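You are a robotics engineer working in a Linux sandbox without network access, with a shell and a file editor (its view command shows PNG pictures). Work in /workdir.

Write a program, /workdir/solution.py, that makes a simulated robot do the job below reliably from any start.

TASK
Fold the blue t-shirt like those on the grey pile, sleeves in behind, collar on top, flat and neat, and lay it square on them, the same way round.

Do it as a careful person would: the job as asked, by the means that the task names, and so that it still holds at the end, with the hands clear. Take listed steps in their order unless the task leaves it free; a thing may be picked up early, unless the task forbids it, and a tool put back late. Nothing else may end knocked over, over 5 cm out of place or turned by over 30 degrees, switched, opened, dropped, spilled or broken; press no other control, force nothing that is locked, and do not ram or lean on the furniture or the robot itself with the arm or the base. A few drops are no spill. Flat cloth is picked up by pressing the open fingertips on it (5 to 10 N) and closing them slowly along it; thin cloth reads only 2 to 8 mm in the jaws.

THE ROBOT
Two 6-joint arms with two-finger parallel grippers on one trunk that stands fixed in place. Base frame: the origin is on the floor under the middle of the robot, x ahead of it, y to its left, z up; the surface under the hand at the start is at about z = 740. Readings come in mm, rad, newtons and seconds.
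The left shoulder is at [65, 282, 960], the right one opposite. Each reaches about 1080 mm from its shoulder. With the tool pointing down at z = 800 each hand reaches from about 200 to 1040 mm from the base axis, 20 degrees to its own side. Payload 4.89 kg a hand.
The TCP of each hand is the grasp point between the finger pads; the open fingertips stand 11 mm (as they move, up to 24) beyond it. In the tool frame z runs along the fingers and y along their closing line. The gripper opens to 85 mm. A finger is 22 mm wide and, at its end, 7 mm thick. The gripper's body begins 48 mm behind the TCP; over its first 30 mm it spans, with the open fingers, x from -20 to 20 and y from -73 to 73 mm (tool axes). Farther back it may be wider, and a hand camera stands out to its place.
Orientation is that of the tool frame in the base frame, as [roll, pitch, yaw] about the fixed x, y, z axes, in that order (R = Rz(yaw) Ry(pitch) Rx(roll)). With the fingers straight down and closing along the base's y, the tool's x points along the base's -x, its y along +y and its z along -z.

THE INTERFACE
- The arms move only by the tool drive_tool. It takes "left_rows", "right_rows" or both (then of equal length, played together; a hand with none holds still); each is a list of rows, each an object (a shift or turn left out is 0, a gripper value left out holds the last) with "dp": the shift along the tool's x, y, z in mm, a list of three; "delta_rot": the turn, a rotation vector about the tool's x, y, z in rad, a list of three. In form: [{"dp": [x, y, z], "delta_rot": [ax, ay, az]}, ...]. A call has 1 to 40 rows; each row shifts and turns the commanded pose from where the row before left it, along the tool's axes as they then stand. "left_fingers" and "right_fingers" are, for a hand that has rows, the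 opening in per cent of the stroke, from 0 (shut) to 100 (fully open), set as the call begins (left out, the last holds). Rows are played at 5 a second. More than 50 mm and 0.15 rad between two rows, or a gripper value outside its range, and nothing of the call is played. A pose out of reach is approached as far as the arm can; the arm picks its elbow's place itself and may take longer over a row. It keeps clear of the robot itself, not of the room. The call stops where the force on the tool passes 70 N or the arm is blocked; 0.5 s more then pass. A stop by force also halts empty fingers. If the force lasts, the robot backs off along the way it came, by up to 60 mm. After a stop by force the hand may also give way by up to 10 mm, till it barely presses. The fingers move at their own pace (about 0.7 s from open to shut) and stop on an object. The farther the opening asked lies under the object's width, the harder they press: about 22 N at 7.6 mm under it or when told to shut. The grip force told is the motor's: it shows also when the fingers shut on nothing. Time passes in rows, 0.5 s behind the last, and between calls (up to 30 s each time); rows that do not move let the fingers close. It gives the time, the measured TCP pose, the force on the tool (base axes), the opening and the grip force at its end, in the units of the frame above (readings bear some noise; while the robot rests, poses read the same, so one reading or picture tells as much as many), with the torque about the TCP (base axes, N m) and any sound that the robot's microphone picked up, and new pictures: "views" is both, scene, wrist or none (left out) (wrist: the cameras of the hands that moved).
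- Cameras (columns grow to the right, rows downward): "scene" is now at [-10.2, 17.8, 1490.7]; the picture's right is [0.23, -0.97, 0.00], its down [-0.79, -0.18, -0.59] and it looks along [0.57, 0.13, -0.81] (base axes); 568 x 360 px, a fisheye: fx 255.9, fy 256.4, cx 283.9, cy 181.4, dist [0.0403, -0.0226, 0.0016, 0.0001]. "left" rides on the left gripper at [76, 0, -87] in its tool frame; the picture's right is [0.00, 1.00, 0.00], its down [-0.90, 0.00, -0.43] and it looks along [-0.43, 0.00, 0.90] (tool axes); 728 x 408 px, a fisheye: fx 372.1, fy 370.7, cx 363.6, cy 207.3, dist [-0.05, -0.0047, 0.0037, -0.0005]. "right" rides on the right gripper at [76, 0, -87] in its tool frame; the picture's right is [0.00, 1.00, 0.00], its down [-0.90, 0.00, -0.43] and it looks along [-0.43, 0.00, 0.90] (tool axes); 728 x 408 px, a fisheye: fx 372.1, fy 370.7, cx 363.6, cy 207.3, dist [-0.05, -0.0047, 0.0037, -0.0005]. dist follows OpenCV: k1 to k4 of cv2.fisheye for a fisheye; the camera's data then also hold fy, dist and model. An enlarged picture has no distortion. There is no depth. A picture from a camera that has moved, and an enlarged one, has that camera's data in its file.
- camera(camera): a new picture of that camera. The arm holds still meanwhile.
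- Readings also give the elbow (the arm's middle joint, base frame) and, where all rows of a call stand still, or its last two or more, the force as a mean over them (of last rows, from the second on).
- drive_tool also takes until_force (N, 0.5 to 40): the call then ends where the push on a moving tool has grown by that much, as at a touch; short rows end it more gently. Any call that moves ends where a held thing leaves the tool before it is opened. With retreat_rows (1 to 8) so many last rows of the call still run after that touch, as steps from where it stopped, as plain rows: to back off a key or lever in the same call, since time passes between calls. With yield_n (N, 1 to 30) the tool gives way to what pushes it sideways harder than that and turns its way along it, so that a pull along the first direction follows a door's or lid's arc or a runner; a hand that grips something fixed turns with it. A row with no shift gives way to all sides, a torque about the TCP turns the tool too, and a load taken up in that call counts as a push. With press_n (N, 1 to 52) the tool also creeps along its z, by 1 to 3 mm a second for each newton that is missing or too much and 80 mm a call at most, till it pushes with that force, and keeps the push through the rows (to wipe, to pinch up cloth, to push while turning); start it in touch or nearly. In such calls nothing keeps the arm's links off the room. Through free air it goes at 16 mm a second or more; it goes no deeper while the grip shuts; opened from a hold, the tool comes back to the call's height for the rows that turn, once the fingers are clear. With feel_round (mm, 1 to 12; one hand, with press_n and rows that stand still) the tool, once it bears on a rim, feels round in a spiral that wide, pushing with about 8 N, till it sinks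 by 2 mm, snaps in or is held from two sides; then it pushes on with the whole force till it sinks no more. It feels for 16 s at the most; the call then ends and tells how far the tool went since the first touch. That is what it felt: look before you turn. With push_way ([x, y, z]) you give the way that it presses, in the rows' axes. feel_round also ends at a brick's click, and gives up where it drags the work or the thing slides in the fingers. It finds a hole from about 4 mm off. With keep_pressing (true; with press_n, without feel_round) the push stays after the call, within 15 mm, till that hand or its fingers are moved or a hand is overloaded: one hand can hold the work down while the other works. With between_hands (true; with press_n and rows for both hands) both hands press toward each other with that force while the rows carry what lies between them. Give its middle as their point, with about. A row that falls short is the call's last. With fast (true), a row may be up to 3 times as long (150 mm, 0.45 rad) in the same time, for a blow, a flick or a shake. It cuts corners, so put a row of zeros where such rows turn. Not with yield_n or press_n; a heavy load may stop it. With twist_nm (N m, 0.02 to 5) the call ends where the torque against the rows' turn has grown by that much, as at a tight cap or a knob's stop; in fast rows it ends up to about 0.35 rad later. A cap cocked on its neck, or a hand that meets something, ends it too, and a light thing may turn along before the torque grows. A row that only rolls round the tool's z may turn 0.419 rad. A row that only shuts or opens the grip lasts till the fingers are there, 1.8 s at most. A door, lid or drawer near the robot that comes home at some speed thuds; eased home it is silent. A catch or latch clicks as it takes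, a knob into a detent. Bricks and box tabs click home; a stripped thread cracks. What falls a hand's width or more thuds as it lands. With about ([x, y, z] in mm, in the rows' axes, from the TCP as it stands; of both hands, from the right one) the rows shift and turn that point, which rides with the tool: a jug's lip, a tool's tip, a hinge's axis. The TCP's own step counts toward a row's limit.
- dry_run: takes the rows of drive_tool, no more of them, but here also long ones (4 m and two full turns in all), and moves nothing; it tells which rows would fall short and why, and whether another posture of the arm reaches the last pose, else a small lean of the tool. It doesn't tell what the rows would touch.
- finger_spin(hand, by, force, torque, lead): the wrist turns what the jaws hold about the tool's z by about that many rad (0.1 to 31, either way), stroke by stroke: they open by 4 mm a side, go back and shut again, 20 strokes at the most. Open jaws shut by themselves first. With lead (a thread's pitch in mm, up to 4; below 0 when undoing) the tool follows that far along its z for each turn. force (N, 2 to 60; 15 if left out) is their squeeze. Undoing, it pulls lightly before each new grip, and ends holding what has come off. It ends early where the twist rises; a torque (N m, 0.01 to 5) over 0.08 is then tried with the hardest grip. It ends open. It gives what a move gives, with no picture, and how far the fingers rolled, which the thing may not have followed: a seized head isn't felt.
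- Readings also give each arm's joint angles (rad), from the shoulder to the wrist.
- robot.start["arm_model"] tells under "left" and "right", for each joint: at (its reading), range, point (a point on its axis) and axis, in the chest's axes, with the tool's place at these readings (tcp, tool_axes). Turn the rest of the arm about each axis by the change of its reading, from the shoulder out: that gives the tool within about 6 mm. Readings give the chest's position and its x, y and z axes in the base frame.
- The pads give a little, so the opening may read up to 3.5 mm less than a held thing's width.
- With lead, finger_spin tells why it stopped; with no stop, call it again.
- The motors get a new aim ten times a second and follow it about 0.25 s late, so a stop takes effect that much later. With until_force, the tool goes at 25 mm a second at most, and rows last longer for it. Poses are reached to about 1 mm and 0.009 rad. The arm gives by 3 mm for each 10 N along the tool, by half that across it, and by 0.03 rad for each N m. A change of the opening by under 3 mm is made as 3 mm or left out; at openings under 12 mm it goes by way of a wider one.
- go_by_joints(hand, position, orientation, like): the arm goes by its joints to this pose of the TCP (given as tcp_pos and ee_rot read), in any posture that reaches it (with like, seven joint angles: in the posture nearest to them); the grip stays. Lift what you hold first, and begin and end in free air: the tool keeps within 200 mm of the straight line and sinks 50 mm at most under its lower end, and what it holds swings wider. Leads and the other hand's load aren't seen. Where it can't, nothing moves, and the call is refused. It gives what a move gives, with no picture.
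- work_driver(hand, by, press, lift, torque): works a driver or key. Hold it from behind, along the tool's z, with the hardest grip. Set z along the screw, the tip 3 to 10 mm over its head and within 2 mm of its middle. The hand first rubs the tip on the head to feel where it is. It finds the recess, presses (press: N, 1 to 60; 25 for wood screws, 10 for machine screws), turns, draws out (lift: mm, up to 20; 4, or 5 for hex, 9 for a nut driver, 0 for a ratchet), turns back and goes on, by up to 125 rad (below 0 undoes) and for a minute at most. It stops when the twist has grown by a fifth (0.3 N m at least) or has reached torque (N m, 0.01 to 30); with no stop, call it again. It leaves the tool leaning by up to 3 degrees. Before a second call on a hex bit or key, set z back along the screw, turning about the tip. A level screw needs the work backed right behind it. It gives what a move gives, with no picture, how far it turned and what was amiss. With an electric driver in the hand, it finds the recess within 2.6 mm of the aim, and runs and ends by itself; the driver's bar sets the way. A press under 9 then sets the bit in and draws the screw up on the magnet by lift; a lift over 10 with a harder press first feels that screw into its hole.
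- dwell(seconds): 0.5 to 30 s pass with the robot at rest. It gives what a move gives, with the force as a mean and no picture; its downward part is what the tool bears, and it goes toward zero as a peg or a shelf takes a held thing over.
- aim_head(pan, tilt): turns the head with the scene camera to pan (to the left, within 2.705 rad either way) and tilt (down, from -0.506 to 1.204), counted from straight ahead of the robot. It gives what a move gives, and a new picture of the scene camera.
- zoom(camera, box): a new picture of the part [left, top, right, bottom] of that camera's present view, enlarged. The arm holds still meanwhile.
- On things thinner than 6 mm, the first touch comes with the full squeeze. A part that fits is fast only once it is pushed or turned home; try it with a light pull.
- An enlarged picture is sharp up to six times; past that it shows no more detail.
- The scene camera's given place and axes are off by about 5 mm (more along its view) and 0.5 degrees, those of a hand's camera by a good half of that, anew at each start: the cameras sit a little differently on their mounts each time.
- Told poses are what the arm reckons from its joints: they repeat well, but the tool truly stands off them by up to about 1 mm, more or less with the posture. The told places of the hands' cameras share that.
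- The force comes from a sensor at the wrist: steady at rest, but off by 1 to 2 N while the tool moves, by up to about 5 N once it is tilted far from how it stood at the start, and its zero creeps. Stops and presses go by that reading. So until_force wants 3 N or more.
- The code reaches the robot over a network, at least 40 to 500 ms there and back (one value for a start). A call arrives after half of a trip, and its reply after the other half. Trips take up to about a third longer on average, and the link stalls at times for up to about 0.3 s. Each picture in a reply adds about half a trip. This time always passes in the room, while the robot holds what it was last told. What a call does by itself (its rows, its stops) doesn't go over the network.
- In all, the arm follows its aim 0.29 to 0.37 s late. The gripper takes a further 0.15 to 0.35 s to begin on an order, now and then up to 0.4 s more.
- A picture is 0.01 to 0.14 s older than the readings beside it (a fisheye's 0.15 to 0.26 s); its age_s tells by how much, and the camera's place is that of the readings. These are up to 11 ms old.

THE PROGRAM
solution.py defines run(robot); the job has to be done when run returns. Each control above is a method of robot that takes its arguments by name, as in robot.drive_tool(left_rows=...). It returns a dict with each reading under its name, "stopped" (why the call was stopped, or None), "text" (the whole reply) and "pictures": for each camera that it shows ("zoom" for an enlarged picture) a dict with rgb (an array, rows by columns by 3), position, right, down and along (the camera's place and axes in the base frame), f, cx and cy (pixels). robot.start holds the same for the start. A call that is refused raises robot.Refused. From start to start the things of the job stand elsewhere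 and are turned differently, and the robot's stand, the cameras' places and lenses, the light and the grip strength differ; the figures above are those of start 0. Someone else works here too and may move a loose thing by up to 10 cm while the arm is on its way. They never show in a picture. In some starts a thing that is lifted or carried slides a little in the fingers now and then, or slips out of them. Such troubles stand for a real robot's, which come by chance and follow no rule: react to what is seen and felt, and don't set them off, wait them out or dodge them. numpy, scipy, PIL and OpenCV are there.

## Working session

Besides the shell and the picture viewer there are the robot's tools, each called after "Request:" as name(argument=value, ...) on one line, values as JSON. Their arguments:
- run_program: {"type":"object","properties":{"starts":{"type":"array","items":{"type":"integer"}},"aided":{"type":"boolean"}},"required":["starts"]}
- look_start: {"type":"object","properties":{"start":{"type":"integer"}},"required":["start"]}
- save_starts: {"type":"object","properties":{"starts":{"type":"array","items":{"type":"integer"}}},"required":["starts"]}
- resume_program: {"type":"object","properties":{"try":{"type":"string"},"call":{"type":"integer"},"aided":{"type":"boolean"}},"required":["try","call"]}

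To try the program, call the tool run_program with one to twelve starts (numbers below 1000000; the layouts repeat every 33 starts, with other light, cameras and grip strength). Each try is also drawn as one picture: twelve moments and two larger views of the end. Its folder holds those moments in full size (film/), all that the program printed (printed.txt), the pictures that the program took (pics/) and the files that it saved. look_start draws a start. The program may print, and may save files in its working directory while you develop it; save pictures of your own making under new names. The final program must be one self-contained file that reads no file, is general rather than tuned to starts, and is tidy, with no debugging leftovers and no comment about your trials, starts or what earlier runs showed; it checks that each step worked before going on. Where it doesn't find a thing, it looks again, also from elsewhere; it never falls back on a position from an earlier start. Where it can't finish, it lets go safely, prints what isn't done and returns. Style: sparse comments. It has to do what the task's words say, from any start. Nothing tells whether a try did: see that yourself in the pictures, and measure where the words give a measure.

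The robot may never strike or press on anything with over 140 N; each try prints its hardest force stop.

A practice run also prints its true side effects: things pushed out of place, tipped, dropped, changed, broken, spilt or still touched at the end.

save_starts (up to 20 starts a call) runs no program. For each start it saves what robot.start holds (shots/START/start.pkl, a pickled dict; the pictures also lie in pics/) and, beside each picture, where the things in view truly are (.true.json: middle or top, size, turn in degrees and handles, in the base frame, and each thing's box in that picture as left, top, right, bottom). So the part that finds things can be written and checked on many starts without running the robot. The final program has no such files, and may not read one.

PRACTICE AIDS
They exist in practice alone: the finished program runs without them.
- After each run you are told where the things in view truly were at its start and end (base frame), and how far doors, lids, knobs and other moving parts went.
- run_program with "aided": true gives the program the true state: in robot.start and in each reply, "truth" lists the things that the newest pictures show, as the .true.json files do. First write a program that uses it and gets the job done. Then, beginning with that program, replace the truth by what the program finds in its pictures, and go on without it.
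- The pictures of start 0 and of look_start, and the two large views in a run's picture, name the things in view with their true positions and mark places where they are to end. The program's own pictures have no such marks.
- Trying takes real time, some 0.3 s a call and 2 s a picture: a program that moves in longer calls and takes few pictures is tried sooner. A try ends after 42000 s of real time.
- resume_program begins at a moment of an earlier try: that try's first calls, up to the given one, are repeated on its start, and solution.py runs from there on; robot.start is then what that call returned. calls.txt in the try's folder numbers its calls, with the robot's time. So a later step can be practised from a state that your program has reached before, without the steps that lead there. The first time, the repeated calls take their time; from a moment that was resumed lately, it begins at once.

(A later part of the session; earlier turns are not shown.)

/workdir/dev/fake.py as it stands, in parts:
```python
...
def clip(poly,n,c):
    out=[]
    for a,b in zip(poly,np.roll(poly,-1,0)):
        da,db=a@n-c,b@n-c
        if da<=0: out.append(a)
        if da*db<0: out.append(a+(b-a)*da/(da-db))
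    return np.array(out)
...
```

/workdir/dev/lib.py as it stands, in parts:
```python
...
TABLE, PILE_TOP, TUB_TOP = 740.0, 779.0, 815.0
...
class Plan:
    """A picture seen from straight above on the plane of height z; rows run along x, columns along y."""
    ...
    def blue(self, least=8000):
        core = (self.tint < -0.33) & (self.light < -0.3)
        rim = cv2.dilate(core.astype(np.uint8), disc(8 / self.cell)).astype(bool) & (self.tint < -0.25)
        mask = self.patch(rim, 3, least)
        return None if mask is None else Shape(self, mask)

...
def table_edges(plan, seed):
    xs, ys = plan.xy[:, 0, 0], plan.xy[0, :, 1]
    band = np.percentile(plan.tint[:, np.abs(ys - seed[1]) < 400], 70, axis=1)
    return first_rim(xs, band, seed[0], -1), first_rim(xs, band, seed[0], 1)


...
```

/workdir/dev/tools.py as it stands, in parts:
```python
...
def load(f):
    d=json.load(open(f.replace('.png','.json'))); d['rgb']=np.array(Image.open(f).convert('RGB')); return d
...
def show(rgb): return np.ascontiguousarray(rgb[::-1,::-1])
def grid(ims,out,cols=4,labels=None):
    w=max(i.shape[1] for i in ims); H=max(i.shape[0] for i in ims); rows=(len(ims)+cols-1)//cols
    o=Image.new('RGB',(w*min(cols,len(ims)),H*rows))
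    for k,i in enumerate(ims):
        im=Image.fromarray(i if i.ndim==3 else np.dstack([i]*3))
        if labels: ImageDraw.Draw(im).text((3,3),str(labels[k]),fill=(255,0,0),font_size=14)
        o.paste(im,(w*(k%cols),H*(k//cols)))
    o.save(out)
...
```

```bash
cd /workdir; cat dev/job.py dev/dbg.py dev/xbase.py dev/x1.py dev/x2.py
```

```text
class Job(Hands):
    # Distances from an arm's base between which a hand can pinch upright, and up to which it can leaning.
    NEAREST, UPRIGHT, LEANING = 335.0, 885.0, 995.0

    def look(self, scene=None, z=TABLE + 3):
        room = self.room
        room.update(self.park() if scene is None else scene)
        shirt = room.whole(z).blue()
        if shirt is None:
            room.update(room.survey())
            shirt = room.whole(z).blue()
        self.shirt = shirt and room.close(shirt.inside, z).blue()
        if self.shirt is None:
            raise Hopeless("the blue shirt is not to be seen on the table")
        snap(self, 'look')

    def shows_front(self, pattern):
        self.room.close(pattern.at(np.array([0, 0, 200, 200]), np.array([-130, 130, 130, -130])), TABLE, 10)
        score = pattern.neck_seam(self.room.zoom)
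        log('   seam', round(score, 2))
        return score > 0.9

    def point(self, tip):
        inward = self.shirt.inward(tip)
        return Spot(tip + self.INSET * inward, heading(across(inward)), np.pi / 2, -inward)

    def line_out(self):
        """Hangs the shirt from one point and lays it in a line; its farthest corner then ends the line."""
        shirt = self.shirt
        merit = 40 * np.minimum(shirt.normals @ unit(-shirt.centre) + 0.3, 0) + 70 * shirt.sharpness(shirt.points)
        for hand in sorted(HANDS, key=lambda h: SIDE[h] * (-150 - shirt.centre[1])):
            legs = self.plan_line(hand)
            for i in np.argsort(-merit)[::3] if legs else ():
                spots = {hand: self.point(shirt.points[i])}
                for grip in self.grips(spots, above=8.0):
                    self.pinch(spots, grip, shirt)
                    self.go({hand: self.lifted(hand, self.body.now[hand], 90), "speed": 250}, *legs)
                    return self.look(self.let_go())
        raise Hopeless("the shirt lies out of reach")

    def plan_line(self, hand):
        room, length = self.room, 660.0
        xs, ys = np.arange(max(room.near + 150, 400), room.near + 350, 30), room.middle + np.arange(-300, 400, 25)
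        middles = np.stack(np.meshgrid(xs, ys), -1).reshape(-1, 2)
        clearance = room.clearance(middles[:, None] + np.outer(np.linspace(-1, 1, 15), [0, length / 2 + 40])).min(1)
        cost = 0.1 * np.abs(middles - [room.near + 190, room.middle + 60]) @ [1, 0.5] - np.minimum(clearance, 80)
        for middle in middles[np.argsort(cost)][:60]:
            ends = {h: middle + [0, SIDE[h] * length / 2] for h in HANDS}
            if not any(self.grips({h: Spot(xy, 0.0, 0.6) for h, xy in ends.items()})):
                continue
            for first, last in ((ends[hand], ends[other(hand)]), (ends[other(hand)], ends[hand])):
                legs = self.legs({hand: self.body.arms[hand].bearing(middle)}, ({hand: first}, 720, 0, {"speed": 550}),
                                 ({hand: first}, 720, 0, {"rows": 2}), ({hand: last + 0.12 * (first - last)}, 60, 0, {"speed": 450}),
                                 ({hand: last}, 10, 0, {"speed": 300}))
                if legs:
                    return legs
        return None

    def placements(self, holds, marks, aim):
        """Places on the table for two hands, the best first.

        Holds and marks lie ahead and to the left of a common middle, which should be near x = aim. A mark also
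        has the clearance that it needs and may name the hand that has to reach it, from no farther than its last number.
        """
        room = self.room
        middles = np.stack(np.meshgrid(np.arange(aim - 180, aim + 181, 15), room.middle + np.arange(-350, 450, 10)), -1).reshape(-1, 2)
        found = []
        for angle in np.arange(-3, 4) * 0.06:
            cost = 0.15 * np.abs(middles[:, 0] - aim) + 90 * abs(angle)
            margin = np.full(len(middles), 40.0)
            for ahead, left, need, hand, reach in marks:
                xy = middles + spun([ahead, left], angle)
                spare = room.clearance(xy) - need
                margin = np.minimum(margin, spare)
                cost += 1.5 * np.maximum(-spare, 0) + 2 * np.maximum(xy[:, 0] - room.far + (95 if hand else 20), 0)
                cost += 2 * np.maximum(room.near + need + 15 - xy[:, 0], 0)
                if hand:
                    r = np.linalg.norm(xy - self.body.arms[hand].base[:2], axis=1)
                    cost += 0.4 * np.maximum(r - reach + 70, 0)
                    cost += 2 * (np.maximum(r - reach, 0) + np.maximum(self.NEAREST - r, 0) + np.maximum(room.right + 150 - xy[:, 1], 0))
            cost -= 0.4 * margin
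            found += [(cost[k], {h: middles[k] + spun(holds[h], angle) for h in HANDS}) for k in np.argsort(cost)[2 * np.arange(16)**2]]
        return sorted(found, key=lambda each: each[0])

    def lay_out(self, spots, places, hang, going=1, span=None, longest=None):
        """Hangs the shirt from two spots and lays it down going away from the robot (1) or toward it (-1).

        With longest, the hands first draw the cloth taut. Returns whether there was a way to do it.
        """
        b = self.body

        def plan(low, held, span, widths):
            yaws = {h: low[h][3] - heading(held["left"] - held["right"]) for h in HANDS}
            for cost, ends in places(span):
                along, middle = unit(ends["left"] - ends["right"]), (ends["left"] + ends["right"]) / 2
                pair = lambda back, width: {h: middle + going * back * across(along) + SIDE[h] * width / 2 * along for h in HANDS}
                twist = heading(along)
                down = self.legs(yaws, (pair(90, span), 55, twist, {"speed": 400}), (pair(0, span), 8, twist, {"speed": 200}))
                for back in np.arange(min(hang + 70, middle[0] - 250 if going > 0 else 999), hang - 170, -30) if down else ():
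                    up = self.legs(yaws, *((pair(back, w), hang + 30, twist, {"speed": 500}) for w in widths))
                    if up and self.free(down, up[0]):
                        log('   lay', going, round(cost), *ends.values(), 'back', round(back), 'lean', *[np.hypot(*l[h][4:]).round(1) for l in up + down for h in HANDS])
                        return up, down
            return None

        def first_plan(low, held):
            apart = np.linalg.norm(held["left"] - held["right"])
            return plan(low, held, span, (min(apart, span) - 20, longest)) if longest else plan(low, held, apart + 4, (apart + 4,))

        for grip in islice(self.grips(spots, above=8.0 if longest else 5.0), 3):
            planned = first_plan(grip[1], {h: s.xy for h, s in spots.items()})
            if planned:
                break
        else:
            return False
        held = self.pinch(spots, grip, self.shirt)
        low = dict(b.now)
        up, down = first_plan(low, held) or planned
        self.go(dict({h: self.lifted(h, low[h], 80) for h in HANDS}, speed=250), up[0])
        if longest:
            self.go(dict({h: up[0][h] + [*(up[1][h][:2] - up[0][h][:2]), 0, 0, 0, 0] for h in HANDS}, speed=60), until_force=V['stretch'])
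            span = np.linalg.norm(b.tip("left") - b.tip("right")) - 10
            log('   span', round(span))
            planned = plan(low, held, span, (span,))
            if planned is None:
                raise Again("no room to lay the shirt")
            up, down = planned
        self.go(up[0], {"rows": 1}, *down)
        self.look(self.let_go())
        return True

    def by_points(self, pair, span, hang):
        """Spreads the shirt from two points of its silhouette."""
        def places(span):
            holds = {h: (0, SIDE[h] * span / 2) for h in HANDS}
            marks = [(*holds[h], 50, h, self.LEANING) for h in HANDS]
            marks += [(-back, a, 20, None, 0) for back, wide in ((0, 150), (220, 250), (450, 130)) for a in (-wide, wide)]
            return self.placements(holds, marks, np.clip(self.room.near + hang, 780, self.room.far - 100))

        left, right = sorted(pair, key=lambda xy: -xy[1])
        return any(self.lay_out(dict(zip(hands, (self.point(left), self.point(right)))), places, hang, 1, span, 860)
                   for hands in (HANDS, HANDS[::-1])[:1 + (left[1] - right[1] < 200)])

    def by_ends(self):
        """Takes the two ends of a shirt that lies in a line."""
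        ends = self.shirt.ends()
        return np.linalg.norm(ends[0] - ends[1]) > 480 and self.by_points(ends, 770, 490)

    def by_corner(self):
        """Takes one end and the corner that stands out sideways; on the shirt these two are neighbours."""
        shirt, ends = self.shirt, self.shirt.ends()
        aside = np.abs((shirt.points - ends[0]) @ across(unit(ends[1] - ends[0])))
        best = np.argmax(aside + 150 * shirt.sharpness(shirt.points))
        corner = shirt.points[best]
        ends = sorted(ends, key=lambda xy: abs(np.linalg.norm(xy - corner) - 540))
        return aside[best] > 170 and any(self.by_points((corner, xy), 600, 620) for xy in ends if np.linalg.norm(xy - corner) > 250)

    def by_side(self, pattern, side, shoulder, hem, flip, open_side):
        """Lays the shirt across the table from two spots on one side; what lies beyond them ends under it unless it flips."""
        holds = spun(np.array([shoulder.xy, hem.xy]) - pattern.origin, -pattern.angle) * [1, side]
        if hem.outward is not None:
            holds[1] = LENGTH - 22, 212
        order = HANDS if shoulder.xy[1] > hem.xy[1] else HANDS[::-1]
        for top, bottom in (order, order[::-1])[:1 + (abs(pattern.down[1]) < 0.5)]:
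            going = side * SIDE[top] * (-1 if flip else 1)

            def places(span):
                middle = holds.mean(0)
                spot = lambda down, aside: (going * (aside - middle[1]), SIDE[bottom] * (down - middle[0]) * span / np.linalg.norm(holds[1] - holds[0]))
                marks = [(*spot(*xy), 32, h, self.LEANING) for h, xy in zip((top, bottom), holds)]
                marks += [(*spot(d, a), 32, h, self.UPRIGHT + 40) for h, d in ((top, 55), (bottom, 672)) for a in open_side]
                marks += [(*spot(d, a), 3, None, 0) for d, a in ((0, 75), (0, -75), (LENGTH, 143), (LENGTH, -220), *product((200, 450, LENGTH), (-100, 60)))]
                centre = max(self.room.near + (300 if going > 0 else 230), 540)
                return self.placements({top: spot(*holds[0]), bottom: spot(*holds[1])}, marks, centre + going * middle[1])

            stretch = {} if hem.outward is None else {"span": np.linalg.norm(holds[1] - holds[0]), "longest": 680}
            log('   side', side, 'flip', flip, 'top', top, 'going', going, holds.round().tolist())
            if self.lay_out({top: shoulder, bottom: hem}, places, holds[0, 1] + 370, going, **stretch):
                return True
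        return False

    def lay_again(self, pattern, flip):
        """Takes the better side by its shoulder and its hem corner, which lets the other side fall open."""
        for side in sorted((1, -1), key=lambda s: -pattern.share(aside=(75 * s, 400 * s))):
            corner = pattern.at(LENGTH, 245 * side)
            tip = self.shirt.tip(corner, unit(corner - pattern.at(400, 0)), 130)
            for aside in (185, 150, 230) if tip is not None else ():
                if pattern.share((0, 150), (side * (aside - 35), side * (aside + 35))) > 0.8:
                    xy = pattern.at(np.interp(aside, HALF[3:7, 1], HALF[3:7, 0]), side * aside)
                    xy = xy - pattern.down * (np.nan_to_num(self.shirt.edge(xy, -pattern.down)) - 24)
                    hem = self.point(tip)
                    line = heading(across(hem.xy - xy))
                    if self.by_side(pattern, side, Spot(xy, line, 1.1), hem._replace(line=line), flip, (-143, -215)):
                        return True
        return False

    def fold_line(self, pattern, asides):
        """The spots on a lengthwise fold line next to the shoulder and to the hem."""
        spots = []
        for down, aside, out, inset in ((33, asides[0], -1, 22), (LENGTH, asides[1], 1, V['hem'])):
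            xy = pattern.at(down, aside)
            insets = np.arange(inset, 110, 8)
            line = xy + np.outer(np.nan_to_num(self.shirt.edge(xy, out * pattern.down)) - insets, out * pattern.down)
            room = np.minimum(*(self.room.clearance(line + s * across(pattern.down)) for s in (-36, 36)))
            spots.append(Spot(line[np.argmax(room > 26)], pattern.angle + np.pi / 2))
        return spots

    def fold_first(self, pattern):
        """Lifts the shirt by the fold line of a side that lies open and lays it with that side under it."""
        for side in sorted((1, -1), key=lambda s: -pattern.at(345, 200 * s)[0]):
            if pattern.lies_open(side) and self.by_side(pattern, side, *self.fold_line(pattern, [side * (WIDTH / 2 + V['take'])] * 2), False, (-143,)):
                return True
        return False

    def tuck(self, spots, toward, rise, above, shifts=(0,), opening=42.0):
        """Folds under: pinches the fold line at both ends, lifts it till the flap hangs and brings it back."""
        lead = V['lead']

        def plan(low, held, shift):
            taut = {h: xy + V['taut'] * unit(xy - held[other(h)]) for h, xy in held.items()}
            by = lambda d: {h: xy + d * toward for h, xy in taut.items()}
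            legs = self.legs({h: low[h][3] for h in HANDS}, (by(20), 30, 0, {"speed": 150}), (by(rise + 10 - shift), rise, 0, {"speed": 300}),
                             (by(rise + 10 - shift), rise, 0, {"rows": 2}), (by(rise - 20 - lead - shift), rise - 25, 0, {"speed": 200}),
                             (by(45 - lead - shift), 45, 0, {"speed": V['down']}), (by(V['end'] - shift), above + 3, 0, {"speed": 110}))
            return legs if legs and self.free(legs, low) else None

        order = HANDS if spots[0].xy[1] > spots[1].xy[1] else HANDS[::-1]
        for shift, hands in product(shifts, (order, order[::-1])):
            both = dict(zip(hands, spots))
            for grip in islice(self.grips(both, opening=opening, above=above), 6):
                legs = plan(grip[1], {h: s.xy for h, s in both.items()}, shift)
                if legs:
                    log('   tuck', *[s.xy for s in spots], hands, shift)
                    held = self.pinch(both, grip, self.shirt, opening)
                    legs = plan(self.body.now, held, shift) or legs
                    self.go(*legs[:3], views="scene")
                    self.go(*legs[3:])
                    return self.let_go()
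        raise Again("the fold is out of reach")

    def folded_side(self, pattern):
        """The side that lies folded under along its line while the other lies open."""
        for side in (1, -1):
            log('   widths', side, pattern.widths(side).round().astype(int), pattern.lies_open(side))
        return next((s for s in (1, -1) if np.abs(pattern.widths(s) - WIDTH / 2).max() < 24 and pattern.lies_open(-s)), None)

    def fold_second(self, pattern, first):
        edge = np.polyval(np.polyfit(STATIONS, pattern.widths(first), 1), [55, 672])
        asides = -first * (WIDTH / 2 + V['take1'] - 0.7 * np.clip(edge - WIDTH / 2, -15, 15))
        self.look(self.tuck(self.fold_line(pattern, asides), first * across(pattern.down), V['rise'], 5.0, opening=V['open']), TABLE + 6)
        pattern = Pattern(self.shirt, pattern)
        snap(self, 'fit', pattern)
        self.folded_side(pattern)
        return pattern

    def overhead(self, xy, collar, z):
        """A plan of the place from the right hand's camera, and that picture."""
        for height, back, side in product((420, 340), (90, 30, 150), (-1, 1)):
            yaw = heading(collar) + side * np.pi / 2
            over = self.poses({"right": xy - back * way(yaw)}, height, {"right": yaw})
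            if over:
                self.go(over, {"rows": 2}, views="wrist", right_fingers=100)
                return Plan(self.body.state["pictures"]["right"], xy - 270, xy + 270, z)
        raise Hopeless("the pile is out of reach")

    def cross_line(self, strip, length):
        spots = {}
        for hand in HANDS:
            out = SIDE[hand] * across(strip.collar)
            xy = strip.at(SIDE[hand] * strip.width / 2, strip.length / 2 - length)
            spots[hand] = Spot(xy + out * (np.nan_to_num(self.shirt.edge(xy, out)) - V['edge2']), heading(strip.collar))
        return spots

    def fold_onto(self, strip, pile):
        """Hangs the strip from its cross fold, turns it to the pile and lays it there, the collar first."""
        length = V['length']
        spots = self.cross_line(strip, length)
        twist = wrap(heading(pile.collar) - heading(strip.collar))
        top, hang = PILE_TOP - TABLE, length - 20

        def plan(low, held, peel, short):
            middle = (held["left"] + held["right"]) / 2
            arms = {h: xy - middle + V['taut2'] * unit(xy - middle) for h, xy in held.items()}
            pair = lambda xy, angle: {h: xy + spun(arms[h], angle) for h in HANDS}
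            aside = (middle - strip.centre) @ across(strip.collar)
            on_pile = lambda d: pile.at(aside, d - length / 2 + V['end2'])
            first, last = middle + peel * strip.collar, on_pile(hang + V['extra'] - short)
            ways = [(pair(middle, 0), 30, 0, {"speed": 120}), (pair(first, 0), hang, 0, {"speed": 250}), (pair(first, 0), hang + top + 30, 0, {"speed": 200})]
            ways += [(pair(first + t * (last - first), t * twist), hang + top + 30, t * twist, {"rows": 2}) for t in (1 - np.cos(np.arange(1, 9) * np.pi / 8)) / 2]
            ways += [(pair(last, twist), hang + top + 25, twist, {"rows": 4}), (pair(last, twist), hang + top - V['dip'], twist, {"speed": 150})]
            ways += [(pair(on_pile(d), twist), top + h, twist, {"speed": v}) for d, h, v in ((45 + V['slope'], 50, V['down2']), (0, 14, 100))]
            legs = self.legs({h: low[h][3] for h in HANDS}, *ways)
            return legs if legs and self.free(legs, low) else None

        grips = list(islice(self.grips(spots, opening=V['open2'], above=8.0), 12))
        for short, peel, grip in product((0, 30, 60), V['peel'], grips):
            legs = plan(grip[1], {h: s.xy for h, s in spots.items()}, peel, short)
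            if legs:
                log('   onto', *[s.xy for s in spots.values()], peel, short, *[np.hypot(*legs[k][h][4:]).round(1) for k in (0, 2, 11, -1) for h in HANDS])
                held = self.pinch(spots, grip, self.shirt, V['open2'])
                legs = plan(self.body.now, held, peel, short) or legs
                self.go(*legs[:3], views="scene")
                self.go(*legs[3:12], views="scene")
                self.go(*legs[12:], views="scene")
                return self.let_go()
        raise Again("the pile is out of reach")

    def spread(self):
        """Works on the shirt till it lies front up across the table with one side folded under."""
        lined, corners = False, 0
        for _ in range(V['spread']):
            shirt, pattern = self.shirt, Pattern(self.shirt)
            snap(self, 'fit', pattern)
            log('   merit', round(pattern.merit((pattern.origin, pattern.angle, pattern.gaps)), 2), 'area', round(shirt.area / 1000))
            try:
                if pattern.trusted:
                    front, first = self.shows_front(pattern), self.folded_side(pattern)
                    if front and first and abs(pattern.down[1]) > 0.9:
                        return pattern, first
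                    if (front and self.fold_first(pattern)) or self.lay_again(pattern, not front):
                        lined, corners = False, 0
                        continue
                if lined and self.by_ends():
                    lined = False
                elif shirt.area > 118e3 and corners < 2 and self.by_corner():
                    corners += 1
                else:
                    self.line_out()
                    lined, corners = True, 0
            except Again as trouble:
                log('AGAIN', trouble)
                lined = self.recover() or (lined and not self.holding)
        raise Hopeless("the shirt could not be spread flat")

    def recover(self):
        """Puts down what the hands still hold and looks again; returns whether the shirt was laid in a line."""
        b = self.body
        holding = [h for h in self.holding if b.read(h, "gripper_width") >= 0.7]
        legs = None
        if holding and b.now[holding[0]][2] > TABLE + 150:
            hand = max(holding, key=lambda h: bool(self.plan_line(h)))
            idle, legs = other(hand), self.plan_line(hand)
            b.play(b.paths([{idle: b.now[idle], "rows": 3}, {idle: self.PARKED[idle] + [0, 200 * SIDE[idle], 0, 0, 0, 0]}]), **{idle + "_fingers": 50})
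            self.holding = set()
            if legs:
                self.go(*legs)
        self.holding = {h for h in HANDS if b.now[h][2] < TABLE + 150}
        self.look(self.let_go(60.0) if self.holding else None)
        return bool(legs)


import time as _time, pickle as _pickle, glob as _glob, json as _json
np.set_printoptions(precision=2, suppress=True, linewidth=200, legacy='1.25')
_LOG = open('log.txt', 'a')


def log(*a):
    print(*a, file=_LOG, flush=True)


class Spy:
    def __init__(self, robot):
        self._r = robot; self.start = robot.start; self.Refused = robot.Refused; self.n = 0; self.t0 = _time.time(); self.truth = robot.start.get('truth')
    def __getattr__(self, name):
        f = getattr(self._r, name)
        def g(**kw):
            t = _time.time(); r = f(**kw); self.n += 1
            if r.get('truth'): self.truth = r['truth']
            opt = {k: (len(v) if k.endswith('rows') else round(v, 2) if isinstance(v, float) else v) for k, v in kw.items()}
            s = f"#{self.n} {name} {opt} real {_time.time()-t:.0f}/{_time.time()-self.t0:.0f} clock {r.get('clock')}"
            for h in HANDS:
                if h + '_rows' in kw and h + '_tcp_pos' in r:
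                    s += f"\n    {h} {r[h+'_tcp_pos']} F {r[h+'_force']} w {r[h+'_gripper_width']} g {r[h+'_finger_force']}"
            for line in r['text'].split('\n'):
                if 'joints allow' in line: continue
                if ':' not in line[:45] or 'stopped' in line or 'reach' in line or 'sound' in line or 'heard' in line or 'short' in line:
                    if name in ('drive_tool', 'dry_run'): s += '\n    ! ' + line[:300]
            for th in r.get('truth') or []:
                if 'own_corners' in th and name == 'drive_tool':
                    s += f"\n    T {[[int(x) for x in c] for c in th['own_corners']]} neck {[int(x) for x in th['neck']]} open {th['lies_open']} top {th['top_z']}"
            if r.get('pictures'):
                _pickle.dump({'pictures': r['pictures'], 'truth': r.get('truth'), 'state': {k: v for k, v in r.items() if k not in ('pictures', 'truth')}}, open(f'c{self.n:03d}_{name}.pkl', 'wb'))
            log(s)
            return r
        return g
    def shirt(self):
        return [t for t in self.truth if 'blue' in t['name']][0]


def layout_of(start):
    tab = _json.load(open('/workdir/dev/layouts.json'))
    p = np.array(start['left_tcp_pos'] + start['right_tcp_pos'])
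    return int(np.argmin([np.linalg.norm(p - np.array(v)) for v in tab]))


V = dict(press=7.0, regrip='again', stretch=3.0, hem=18, lead=15, taut=3, down=250, end=6, take=12, take1=4, rise=225, open=42.0, spread=12,
         length=372, edge2=55, open2=42.0, taut2=3, end2=12, extra=10, dip=10, slope=0, down2=200, peel=(250, 150, 50))
_N = [0]


def snap(job, name, pattern=None):
    plan = job.shirt.plan; im = plan.rgb.copy(); im[~plan.seen] //= 3
    if pattern is not None:
        for p, g in zip(pattern.at(*pattern.MODEL.T), pattern.gaps):
            cv2.circle(im, tuple(plan.index(p)[::-1].round().astype(int).tolist()), 1, (0, 255, 0) if g < 12 else (255, 0, 0), -1)
    else:
        _N[0] += 1
        _pickle.dump(dict(zoom=job.room.zoom, scene=job.room.scene, truth=job.robot.truth, error=job.room.error, call=job.robot.n), open(f'v{_N[0]:02d}.pkl', 'wb'))
    log('SNAP', _N[0], name, 'error', job.room.error)
    cv2.imwrite(f'v{_N[0]:02d}.png', im[::-1, ::-1, ::-1])



def finish(job):
    room = job.room
    strip = Folded(job.shirt); log('STRIP', strip.centre, strip.collar, round(strip.width), round(strip.length), round(strip.notch), 'at call', job.robot.n)
    pile = Folded(job.overhead(room.pile.centre, room.pile.collar, PILE_TOP - 7).grey(), room.pile.collar)
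    log('PILE', pile.centre, pile.collar, round(pile.width), round(pile.length))
    job.fold_onto(strip, pile)
    result(job, pile)


def result(job, pile):
    plan = job.overhead(pile.centre, pile.collar, PILE_TOP + 8); p = Folded(plan.blue(), pile.collar)
    d = p.shape.points - pile.centre; al, asd = d @ pile.collar, d @ across(pile.collar)
    text = f'off {(p.centre - pile.centre) @ pile.collar:.0f} {(p.centre - pile.centre) @ across(pile.collar):.0f} ang {np.degrees(wrap(heading(p.collar) - heading(pile.collar))):.1f} size {p.width:.0f} {p.length:.0f} ext {al.min():.0f} {al.max():.0f} {asd.min():.0f} {asd.max():.0f}'
    log('PLACED', text); print(text)
    im = plan.rgb.copy(); im[~plan.seen] //= 3
    cv2.polylines(im, [plan.index(pile.at(np.array([143, -143, -143, 143]), np.array([186, 186, -186, -186])))[:, ::-1].round().astype(np.int32)], True, (255, 0, 0))
    _N[0] += 1; cv2.imwrite(f'v{_N[0]:02d}.png', im[::-1, ::-1, ::-1]); cv2.imwrite('top.png', im[::-1, ::-1, ::-1])
    job.park()


def run(robot):
    robot = Spy(robot); s = layout_of(robot.start)
    V.update(VARIANTS.get(s, {})); log('V', V)
    job = Job(robot)
    try:
        job.body.play(job.body.paths([job.PARKED]))
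        job.look(job.room.survey())
        job.fold_second(*job.spread())
        finish(job)
    except (Again, Hopeless) as e:
        log('END', repr(e)); print(repr(e))


VARIANTS = {}


def run(robot):
    robot = Spy(robot); V.update(TRY); log('V', V)
    job = Job(robot)
    try:
        job.look(job.room.survey(), TABLE + 6)
        finish(job)
    except (Again, Hopeless) as e:
        log('END', repr(e)); print(repr(e))


TRY = dict()
```

```bash
cd /workdir; cat shots/6/pics/*scene*.true.json | head -c 2500; echo; cat dev/res.py dev/big.py dev/seq.py dev/pin.py dev/lg.sh dev/ed.py dev/piles.py; ls runs/017_start6 runs/017_start6/film; tail -30 runs/017_start6/log.txt
```

```text
{"time_s": 0.0, "things": [{"name": "blue work t-shirt", "centre": [529.0, 138.0, 779.0], "corners": [[386.0, 141.0, 745.0], [528.0, 10.0, 787.0], [662.0, 85.0, 743.0], [482.0, 295.0, 752.0]], "top_z": 852.0, "own_corners": [[434.0, 231.0, 742.0], [495.0, 175.0, 742.0], [487.0, 82.0, 741.0], [509.0, 282.0, 741.0]], "lies_open": 0.14, "neck": [633.0, 77.0, 742.0], "box": [212, 132, 293, 202]}, {"name": "folded work t-shirt", "centre": [510.0, -376.0, 769.0], "size": [286.0, 372.0, 20.0], "yaw": -85.0, "tilt": 0, "foot_top_z": [760.0, 779.0], "box": [354, 138, 442, 222]}, {"name": "folded work t-shirt", "centre": [525.0, -366.0, 749.0], "size": [286.0, 372.0, 20.0], "yaw": -88.0, "tilt": 0, "foot_top_z": [736.0, 762.0], "box": [353, 144, 436, 222]}]}
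"""res.py RUN_startS ...: scene pictures of the last steps and the top view"""
import sys; from tools import *
rows=[]
for d in sys.argv[1:]:
    run,s=d.split(':'); C=[c for k,c in calls(run,s,'drive_tool') if 'scene' in c['pictures']][-5:-2]
    ims=[cv2.resize(c['pictures']['scene']['rgb'][40:330,130:520],None,fx=.93,fy=.93,interpolation=cv2.INTER_AREA) for c in C]
    f=f'/workdir/runs/{run}_start{s}/top.png'
    if os.path.exists(f): ims.append(np.array(Image.open(f).convert('RGB')))
    rows.append(np.hstack([np.pad(i,((0,270-len(i)),(0,0),(0,0))) for i in ims]))
grid(rows,'/workdir/pics/a.png',1,sys.argv[1:])
import sys; from tools import *
rows=[]
for d in sys.argv[1:]:
    run,s=d.split(':'); C=calls(run,s,'drive_tool'); W=[c for k,c in C if 'right' in c['pictures']][-1]; S=[c for k,c in C if 'scene' in c['pictures']]
    a=cv2.resize(W['pictures']['right']['rgb'][30:320,195:535],None,fx=1.4,fy=1.4,interpolation=cv2.INTER_CUBIC)
    from lib import project
    def crop(c,p,r,f):
        pic=c['pictures']['scene']; u,v,_=project(pic,np.array([p])); u,v=int(u[0]),int(v[0]); im=np.pad(pic['rgb'],((200,200),(200,200),(0,0)))
        return cv2.resize(im[200+v-r:200+v+r,200+u-r:200+u+r],(406,406),interpolation=cv2.INTER_CUBIC)
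    st=S[-4]['state']; mid=(np.array(st['left_tcp_pos'])+st['right_tcp_pos'])/2-[0,0,200]
    t=[t for t in W['truth'] if 'folded' in t['name']] if W.get('truth') else None
    st=S[-3]['state']; pm=(np.array(st['left_tcp_pos'])+st['right_tcp_pos'])/2+[180,0,-30]
    rows.append(np.hstack([a[:406],crop(S[-4],mid,65,3),crop(S[-2],pm,65,3)]))
grid(rows,'/workdir/pics/a.png',1,sys.argv[1:])
"""seq.py run starts... [-s scale] : rows of the snapshots"""
import sys; from tools import *
A=sys.argv[1:]; sc=0.4; first=1
if '-s' in A: i=A.index('-s'); sc=float(A[i+1]); del A[i:i+2]
if '-f' in A: i=A.index('-f'); first=int(A[i+1]); del A[i:i+2]
run=A[0]; rows=[]
for s in A[1:]:
    fs=sorted(glob.glob(f'/workdir/runs/{run}_start{s}/v[0-9][0-9].png')); fs=fs[first-1:] if first>0 else fs[first:]
    ims=[Image.open(f) for f in fs]; ims=[i.resize((int(i.width*sc),int(i.height*sc)),Image.LANCZOS) for i in ims]
    r=Image.new('RGB',(sum(i.width+3 for i in ims),max(i.height for i in ims))); x=0
    for i,f in zip(ims,fs): r.paste(i,(x,0)); ImageDraw.Draw(r).text((x+2,1),f'{s}:{f[-6:-4]}',fill=(255,0,0),font_size=12); x+=i.width+3
    rows.append(r)
o=Image.new('RGB',(max(r.width for r in rows),sum(r.height+2 for r in rows))); y=0
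for r in rows: o.paste(r,(0,y)); y+=r.height+2
o.save('/workdir/pics/a.png'); print(o.size)
import re,sys
for d in sys.argv[1:]:
    run,s=d.split(':'); T=open(f'/workdir/runs/{run}_start{s}/log.txt').read(); out=[]
    for b in T.split('\n#'):
        W=re.findall(r'(left|right) \[(.*?)\] F \[(.*?)\] w ([\d.]+) g ([\d.]+)',b)
        if any(float(w[3])<15 for w in W): out.append(','.join(f"{w[3]}/{float(w[4]):.0f}" for w in W))
        elif out and out[-1]!='|': out.append('|')
    print(d,*out,*re.findall(r'(?:PLACED|END|AGAIN) (.*)',T))
#!/bin/sh
r=$1; shift
for s in "$@"; do echo == $s; grep -v '^#\|^    left\|^    right\|^    T\|^    !\|^V \|^SNAP.*fit' /workdir/runs/${r}_start$s/log.txt | sed 's/array//g; s/  */ /g' | cut -c1-150; done
def sub(f,a,b):
    s=open(f).read(); assert s.count(a)==1,(f,a,s.count(a)); open(f,'w').write(s.replace(a,b))
def cut(f,a,b,new):
    s=open(f).read(); i=s.index(a); j=s.index(b,i) if b else len(s); open(f,'w').write(s[:i]+new+s[j:])
from tools import *
from lib import way,across
P={}
for n in range(33):
    th=[]
    for f in glob.glob(f'/workdir/shots/{n}/pics/*.true.json'): th+=json.load(open(f))['things']
    p=[t for t in th if 'folded' in t['name'] and t['centre'][2]>760]
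    if p: P[n]=(*p[0]['centre'][:2],p[0]['yaw'])
P.setdefault(5,(862,-547,-91)); P.setdefault(31,(750,-650,-80))
if __name__=='__main__':
    R=[]
    for n,(x,y,a) in P.items():
        c=way(np.radians(a+90)); l=across(c); m=np.array([x,y]); B=np.array([60,420.]); d=lambda al,asd,B=B:np.linalg.norm(m+al*c+asd*l-B)
        R.append((d(186,125),n,XE[n],x,y,a+90,d(-170,125),d(-170,-125),d(186,-125,np.array([60,-420])),d(-170,-125,np.array([60,-420]))))
    for r in sorted(R): print('FL %4.0f  n %2d xe %d pile %4.0f %4.0f %4.0f  NL %4.0f NR %4.0f | right FR %4.0f NR %4.0f'%r)
    print([t for t in th if 'folded' in t['name']][:1])
runs/017_start6:
c001_aim_head.pkl
c002_aim_head.pkl
c003_zoom.pkl
c004_drive_tool.pkl
c005_drive_tool.pkl
c010_drive_tool.pkl
c011_drive_tool.pkl
c012_drive_tool.pkl
c013_drive_tool.pkl
c014_drive_tool.pkl
c015_drive_tool.pkl
calls.txt
film
film.png
log.txt
pics
printed.txt
solution.py
top.png
v01.pkl
v01.png
v02.png

runs/017_start6/film:
00_195s.png
01_197s.png
02_198s.png
03_198s.png
04_214s.png
05_219s.png
06_223s.png
07_227s.png
08_231s.png
09_231s.png
10_235s.png
11_235s.png
#6 drive_tool {'left_rows': 4, 'right_rows': 4, 'fast': True} real 4/12 clock 205.4
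    left [661.7, 211.3, 764.9] F [0.1, 0.5, -0.9] w 75.1 g 0.1
    right [467.4, 215.8, 764.4] F [-0.1, 0.9, 0.3] w 75.1 g 0.1
#7 drive_tool {'left_rows': 3, 'right_rows': 3, 'press_n': 10.0} real 21/33 clock 207.5
    left [660.8, 212.1, 758.3] F [-2.4, 0.6, 16.0] w 75.1 g 6.3
    right [467.5, 216.5, 759.2] F [-1.2, -0.4, 9.3] w 75.8 g 3.6
#8 drive_tool {'left_rows': 4, 'right_rows': 4, 'press_n': 10.0, 'left_fingers': 0, 'right_fingers': 0} real 93/126 clock 213.8
    left [661.8, 212.5, 768.6] F [-0.2, -1.3, 9.6] w 6.7 g 19.5
    right [467.6, 216.3, 769.0] F [0.9, 1.3, 9.9] w 7.0 g 19.7
#9 drive_tool {'left_rows': 2, 'right_rows': 2, 'left_fingers': 0, 'right_fingers': 0} real 20/145 clock 215.0
    left [661.0, 213.1, 769.5] F [0.0, 0.2, 1.5] w 6.7 g 19.8
    right [467.2, 216.4, 769.8] F [0.7, 1.2, 2.6] w 6.7 g 18.2
#10 drive_tool {'left_rows': 13, 'right_rows': 13, 'views': 'scene'} real 49/194 clock 218.6
    left [664.8, -40.7, 1183.8] F [0.4, 0.0, -1.4] w 6.3 g 19.2
    right [465.4, -33.8, 1184.6] F [-0.3, 1.1, -1.0] w 6.7 g 18.4
#11 drive_tool {'left_rows': 20, 'right_rows': 20, 'views': 'scene', 'fast': True} real 59/253 clock 223.4
    left [682.3, -254.9, 1177.5] F [0.9, -0.9, 2.0] w 6.3 g 19.2
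    right [697.6, -457.5, 1181.2] F [-0.1, 0.9, 0.4] w 6.7 g 17.0
#12 drive_tool {'left_rows': 16, 'right_rows': 16, 'views': 'scene'} real 61/314 clock 227.4
    left [331.5, -288.0, 819.0] F [1.8, 0.0, 1.0] w 6.3 g 19.1
    right [339.2, -487.2, 818.8] F [2.3, 0.6, 2.0] w 6.7 g 17.8
#13 drive_tool {'left_rows': 12, 'right_rows': 12, 'views': 'scene', 'right_fingers': 37.65, 'left_fingers': 37.65, 'fast': True} real 39/353 clock 230.8
    left [420.6, 379.4, 1270.3] F [-0.3, 0.0, -0.3] w 32.6 g 0.0
    right [379.3, -330.6, 1268.7] F [-0.3, 0.7, -0.1] w 31.8 g 0.1
#14 drive_tool {'right_rows': 6, 'views': 'wrist', 'right_fingers': 100, 'fast': True} real 2/355 clock 232.9
    right [503.6, -282.6, 1184.0] F [0.1, 0.5, -0.1] w 85.1 g 0.0
PLACED off -13 -6 ang 1.2 size 313 365 ext -206 161 -169 158
#15 drive_tool {'left_rows': 4, 'right_rows': 4, 'views': 'scene', 'fast': True} real 2/356 clock 234.5
    left [419.7, 380.0, 1269.9] F [0.5, 0.2, -0.2] w 32.6 g 0.1
    right [379.3, -330.5, 1269.8] F [-0.4, 1.0, -0.4] w 85.1 g 0.1
```

View /workdir/runs/017_start6/top.png

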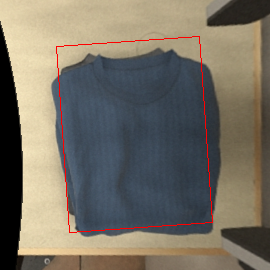

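```bash
cd /workdir/dev; rm -f ../pics/a.png; python big.py 016:6 017:6; cat tools.py; tail -12 ../runs/017_start6/printed.txt; grep -n "STRIP\|onto" ../runs/01[67]_start6/log.txt; grep "    T " ../runs/017_start6/log.txt | tail -3
```

```text
import json,pickle,glob,os,re,numpy as np,cv2
from PIL import Image,ImageDraw
np.set_printoptions(precision=2,suppress=True,linewidth=200)
def load(f):
    d=json.load(open(f.replace('.png','.json'))); d['rgb']=np.array(Image.open(f).convert('RGB')); return d
def start(s): return pickle.load(open(f'/workdir/shots/{s}/start.pkl','rb'))
def show(rgb): return np.ascontiguousarray(rgb[::-1,::-1])
def grid(ims,out,cols=4,labels=None):
    w=max(i.shape[1] for i in ims); H=max(i.shape[0] for i in ims); rows=(len(ims)+cols-1)//cols
    o=Image.new('RGB',(w*min(cols,len(ims)),H*rows))
    for k,i in enumerate(ims):
        im=Image.fromarray(i if i.ndim==3 else np.dstack([i]*3))
        if labels: ImageDraw.Draw(im).text((3,3),str(labels[k]),fill=(255,0,0),font_size=14)
        o.paste(im,(w*(k%cols),H*(k//cols)))
    o.save(out)
XE={s:k for k,v in {200:(0,7,24,32),250:(1,2,6,10,17,20,25),300:(8,11,12,14,18,19,23,26),350:(28,),400:(4,9,16,22,27,29),450:(13,15,21),500:(3,31),550:(5,30)}.items() for s in v}
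def calls(run,s,kind='*'):
    return [(int(os.path.basename(f)[1:4]),pickle.load(open(f,'rb'))) for f in sorted(glob.glob(f'/workdir/runs/{run}_start{s}/c[0-9][0-9][0-9]_{kind}.pkl'))]
off -13 -6 ang 1.2 size 313 365 ext -206 161 -169 158
../runs/016_start6/log.txt:6:STRIP [568.09 188.1 ] [ 0.01 -1.  ] 270 689 19 at call 3
../runs/016_start6/log.txt:11:   onto [643.48 216.31] [490.25 214.49] 250 0 0.1 0.2 0.2 0.0 0.6 0.0 0.0 0.2
../runs/017_start6/log.txt:6:STRIP [568.09 188.1 ] [ 0.01 -1.  ] 270 689 19 at call 3
../runs/017_start6/log.txt:10:   onto [663.48 216.55] [470.25 214.25] 250 0 0.0 0.2 0.0 0.2 0.6 0.1 0.0 0.2
```

View /workdir/pics/a.png

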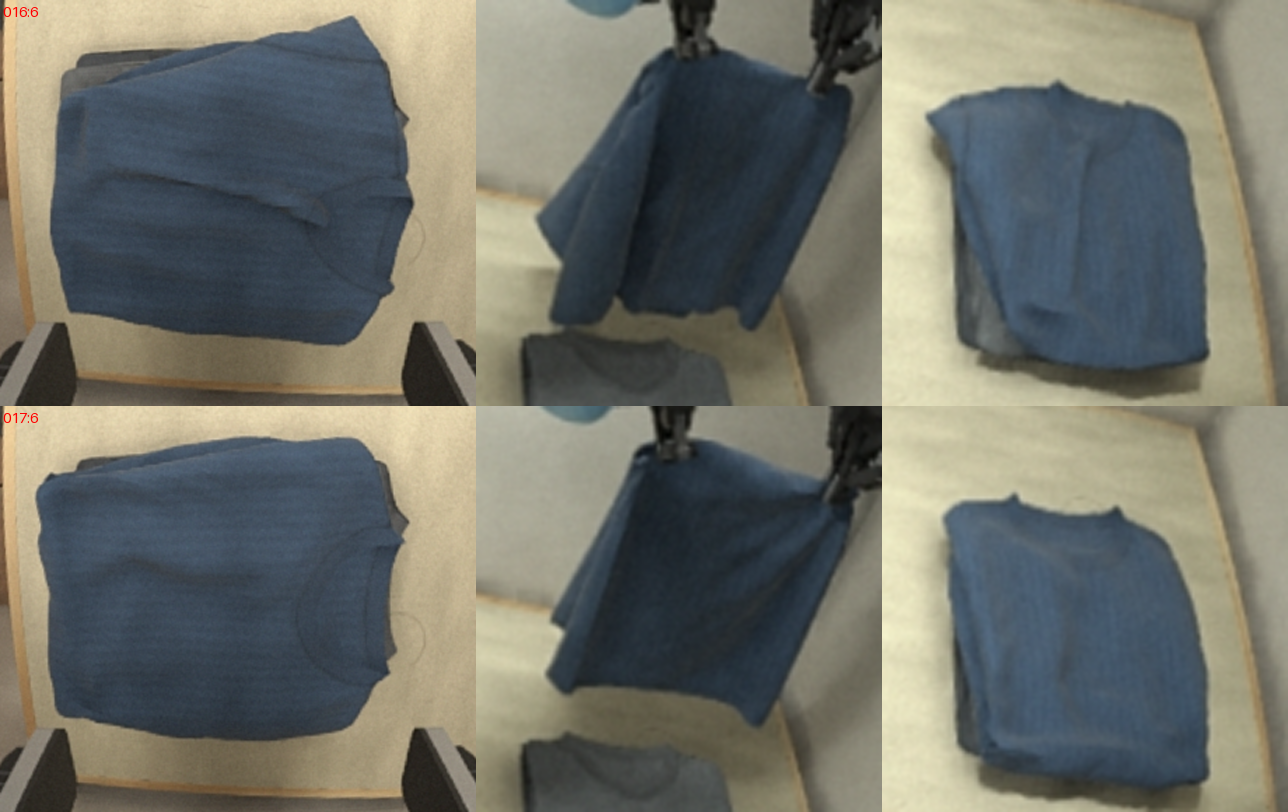

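```bash
cd /workdir/dev; which gcc cc clang tcc g++; python -c "import mujoco" ; python -c "import numba"; cat > e6.py <<'E'
from tools import *; from lib import *
ims=[];L=[]
for f in [f'/workdir/runs/010_start{s}/c003_aim_head.pkl' for s in (6,12,14,13)]+['/workdir/runs/014_start6/c002_aim_head.pkl']:
    c=pickle.load(open(f,'rb')); sc=c['pictures']['scene']
    sh=Plan(sc,(150,-1300),(1350,1300),TABLE,4.0).blue()
    p=Plan(sc,sh.centre-[520,600],sh.centre+[600,600],TABLE,4.0)
    print(f[14:26],sh.centre,sh.area,table_edges(p,sh.centre))
    ims+=[show(p.rgb),show(np.clip(128+p.tint*800,0,255).astype(np.uint8))]
grid(ims,'/workdir/pics/a.png',4)
E
rm -f ../pics/a.png; python e6.py
```

```text
010_start6/c [ 209.93 1073.5 ] 58512.0 (None, 253.92999267578125)
010_start12/ [ 240.52 1051.46] 55424.0 (None, None)
010_start14/ [ 212.78 1093.03] 57792.0 (None, 292.7807312011719)
010_start13/ [710.84  -7.21] 55904.0 (454.8448486328125, 1142.8448486328125)
014_start6/c [573.22 198.66] 180080.0 (257.2174072265625, 937.2174072265625)which: no gcc in (/usr/local/sbin:/usr/local/bin:/usr/sbin:/usr/bin:/sbin:/bin)
which: no cc in (/usr/local/sbin:/usr/local/bin:/usr/sbin:/usr/bin:/sbin:/bin)
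which: no clang in (/usr/local/sbin:/usr/local/bin:/usr/sbin:/usr/bin:/sbin:/bin)
which: no tcc in (/usr/local/sbin:/usr/local/bin:/usr/sbin:/usr/bin:/sbin:/bin)
which: no g++ in (/usr/local/sbin:/usr/local/bin:/usr/sbin:/usr/bin:/sbin:/bin)
Traceback (most recent call last):
  File "<string>", line 1, in <module>
    import numba
ModuleNotFoundError: No module named 'numba'
```

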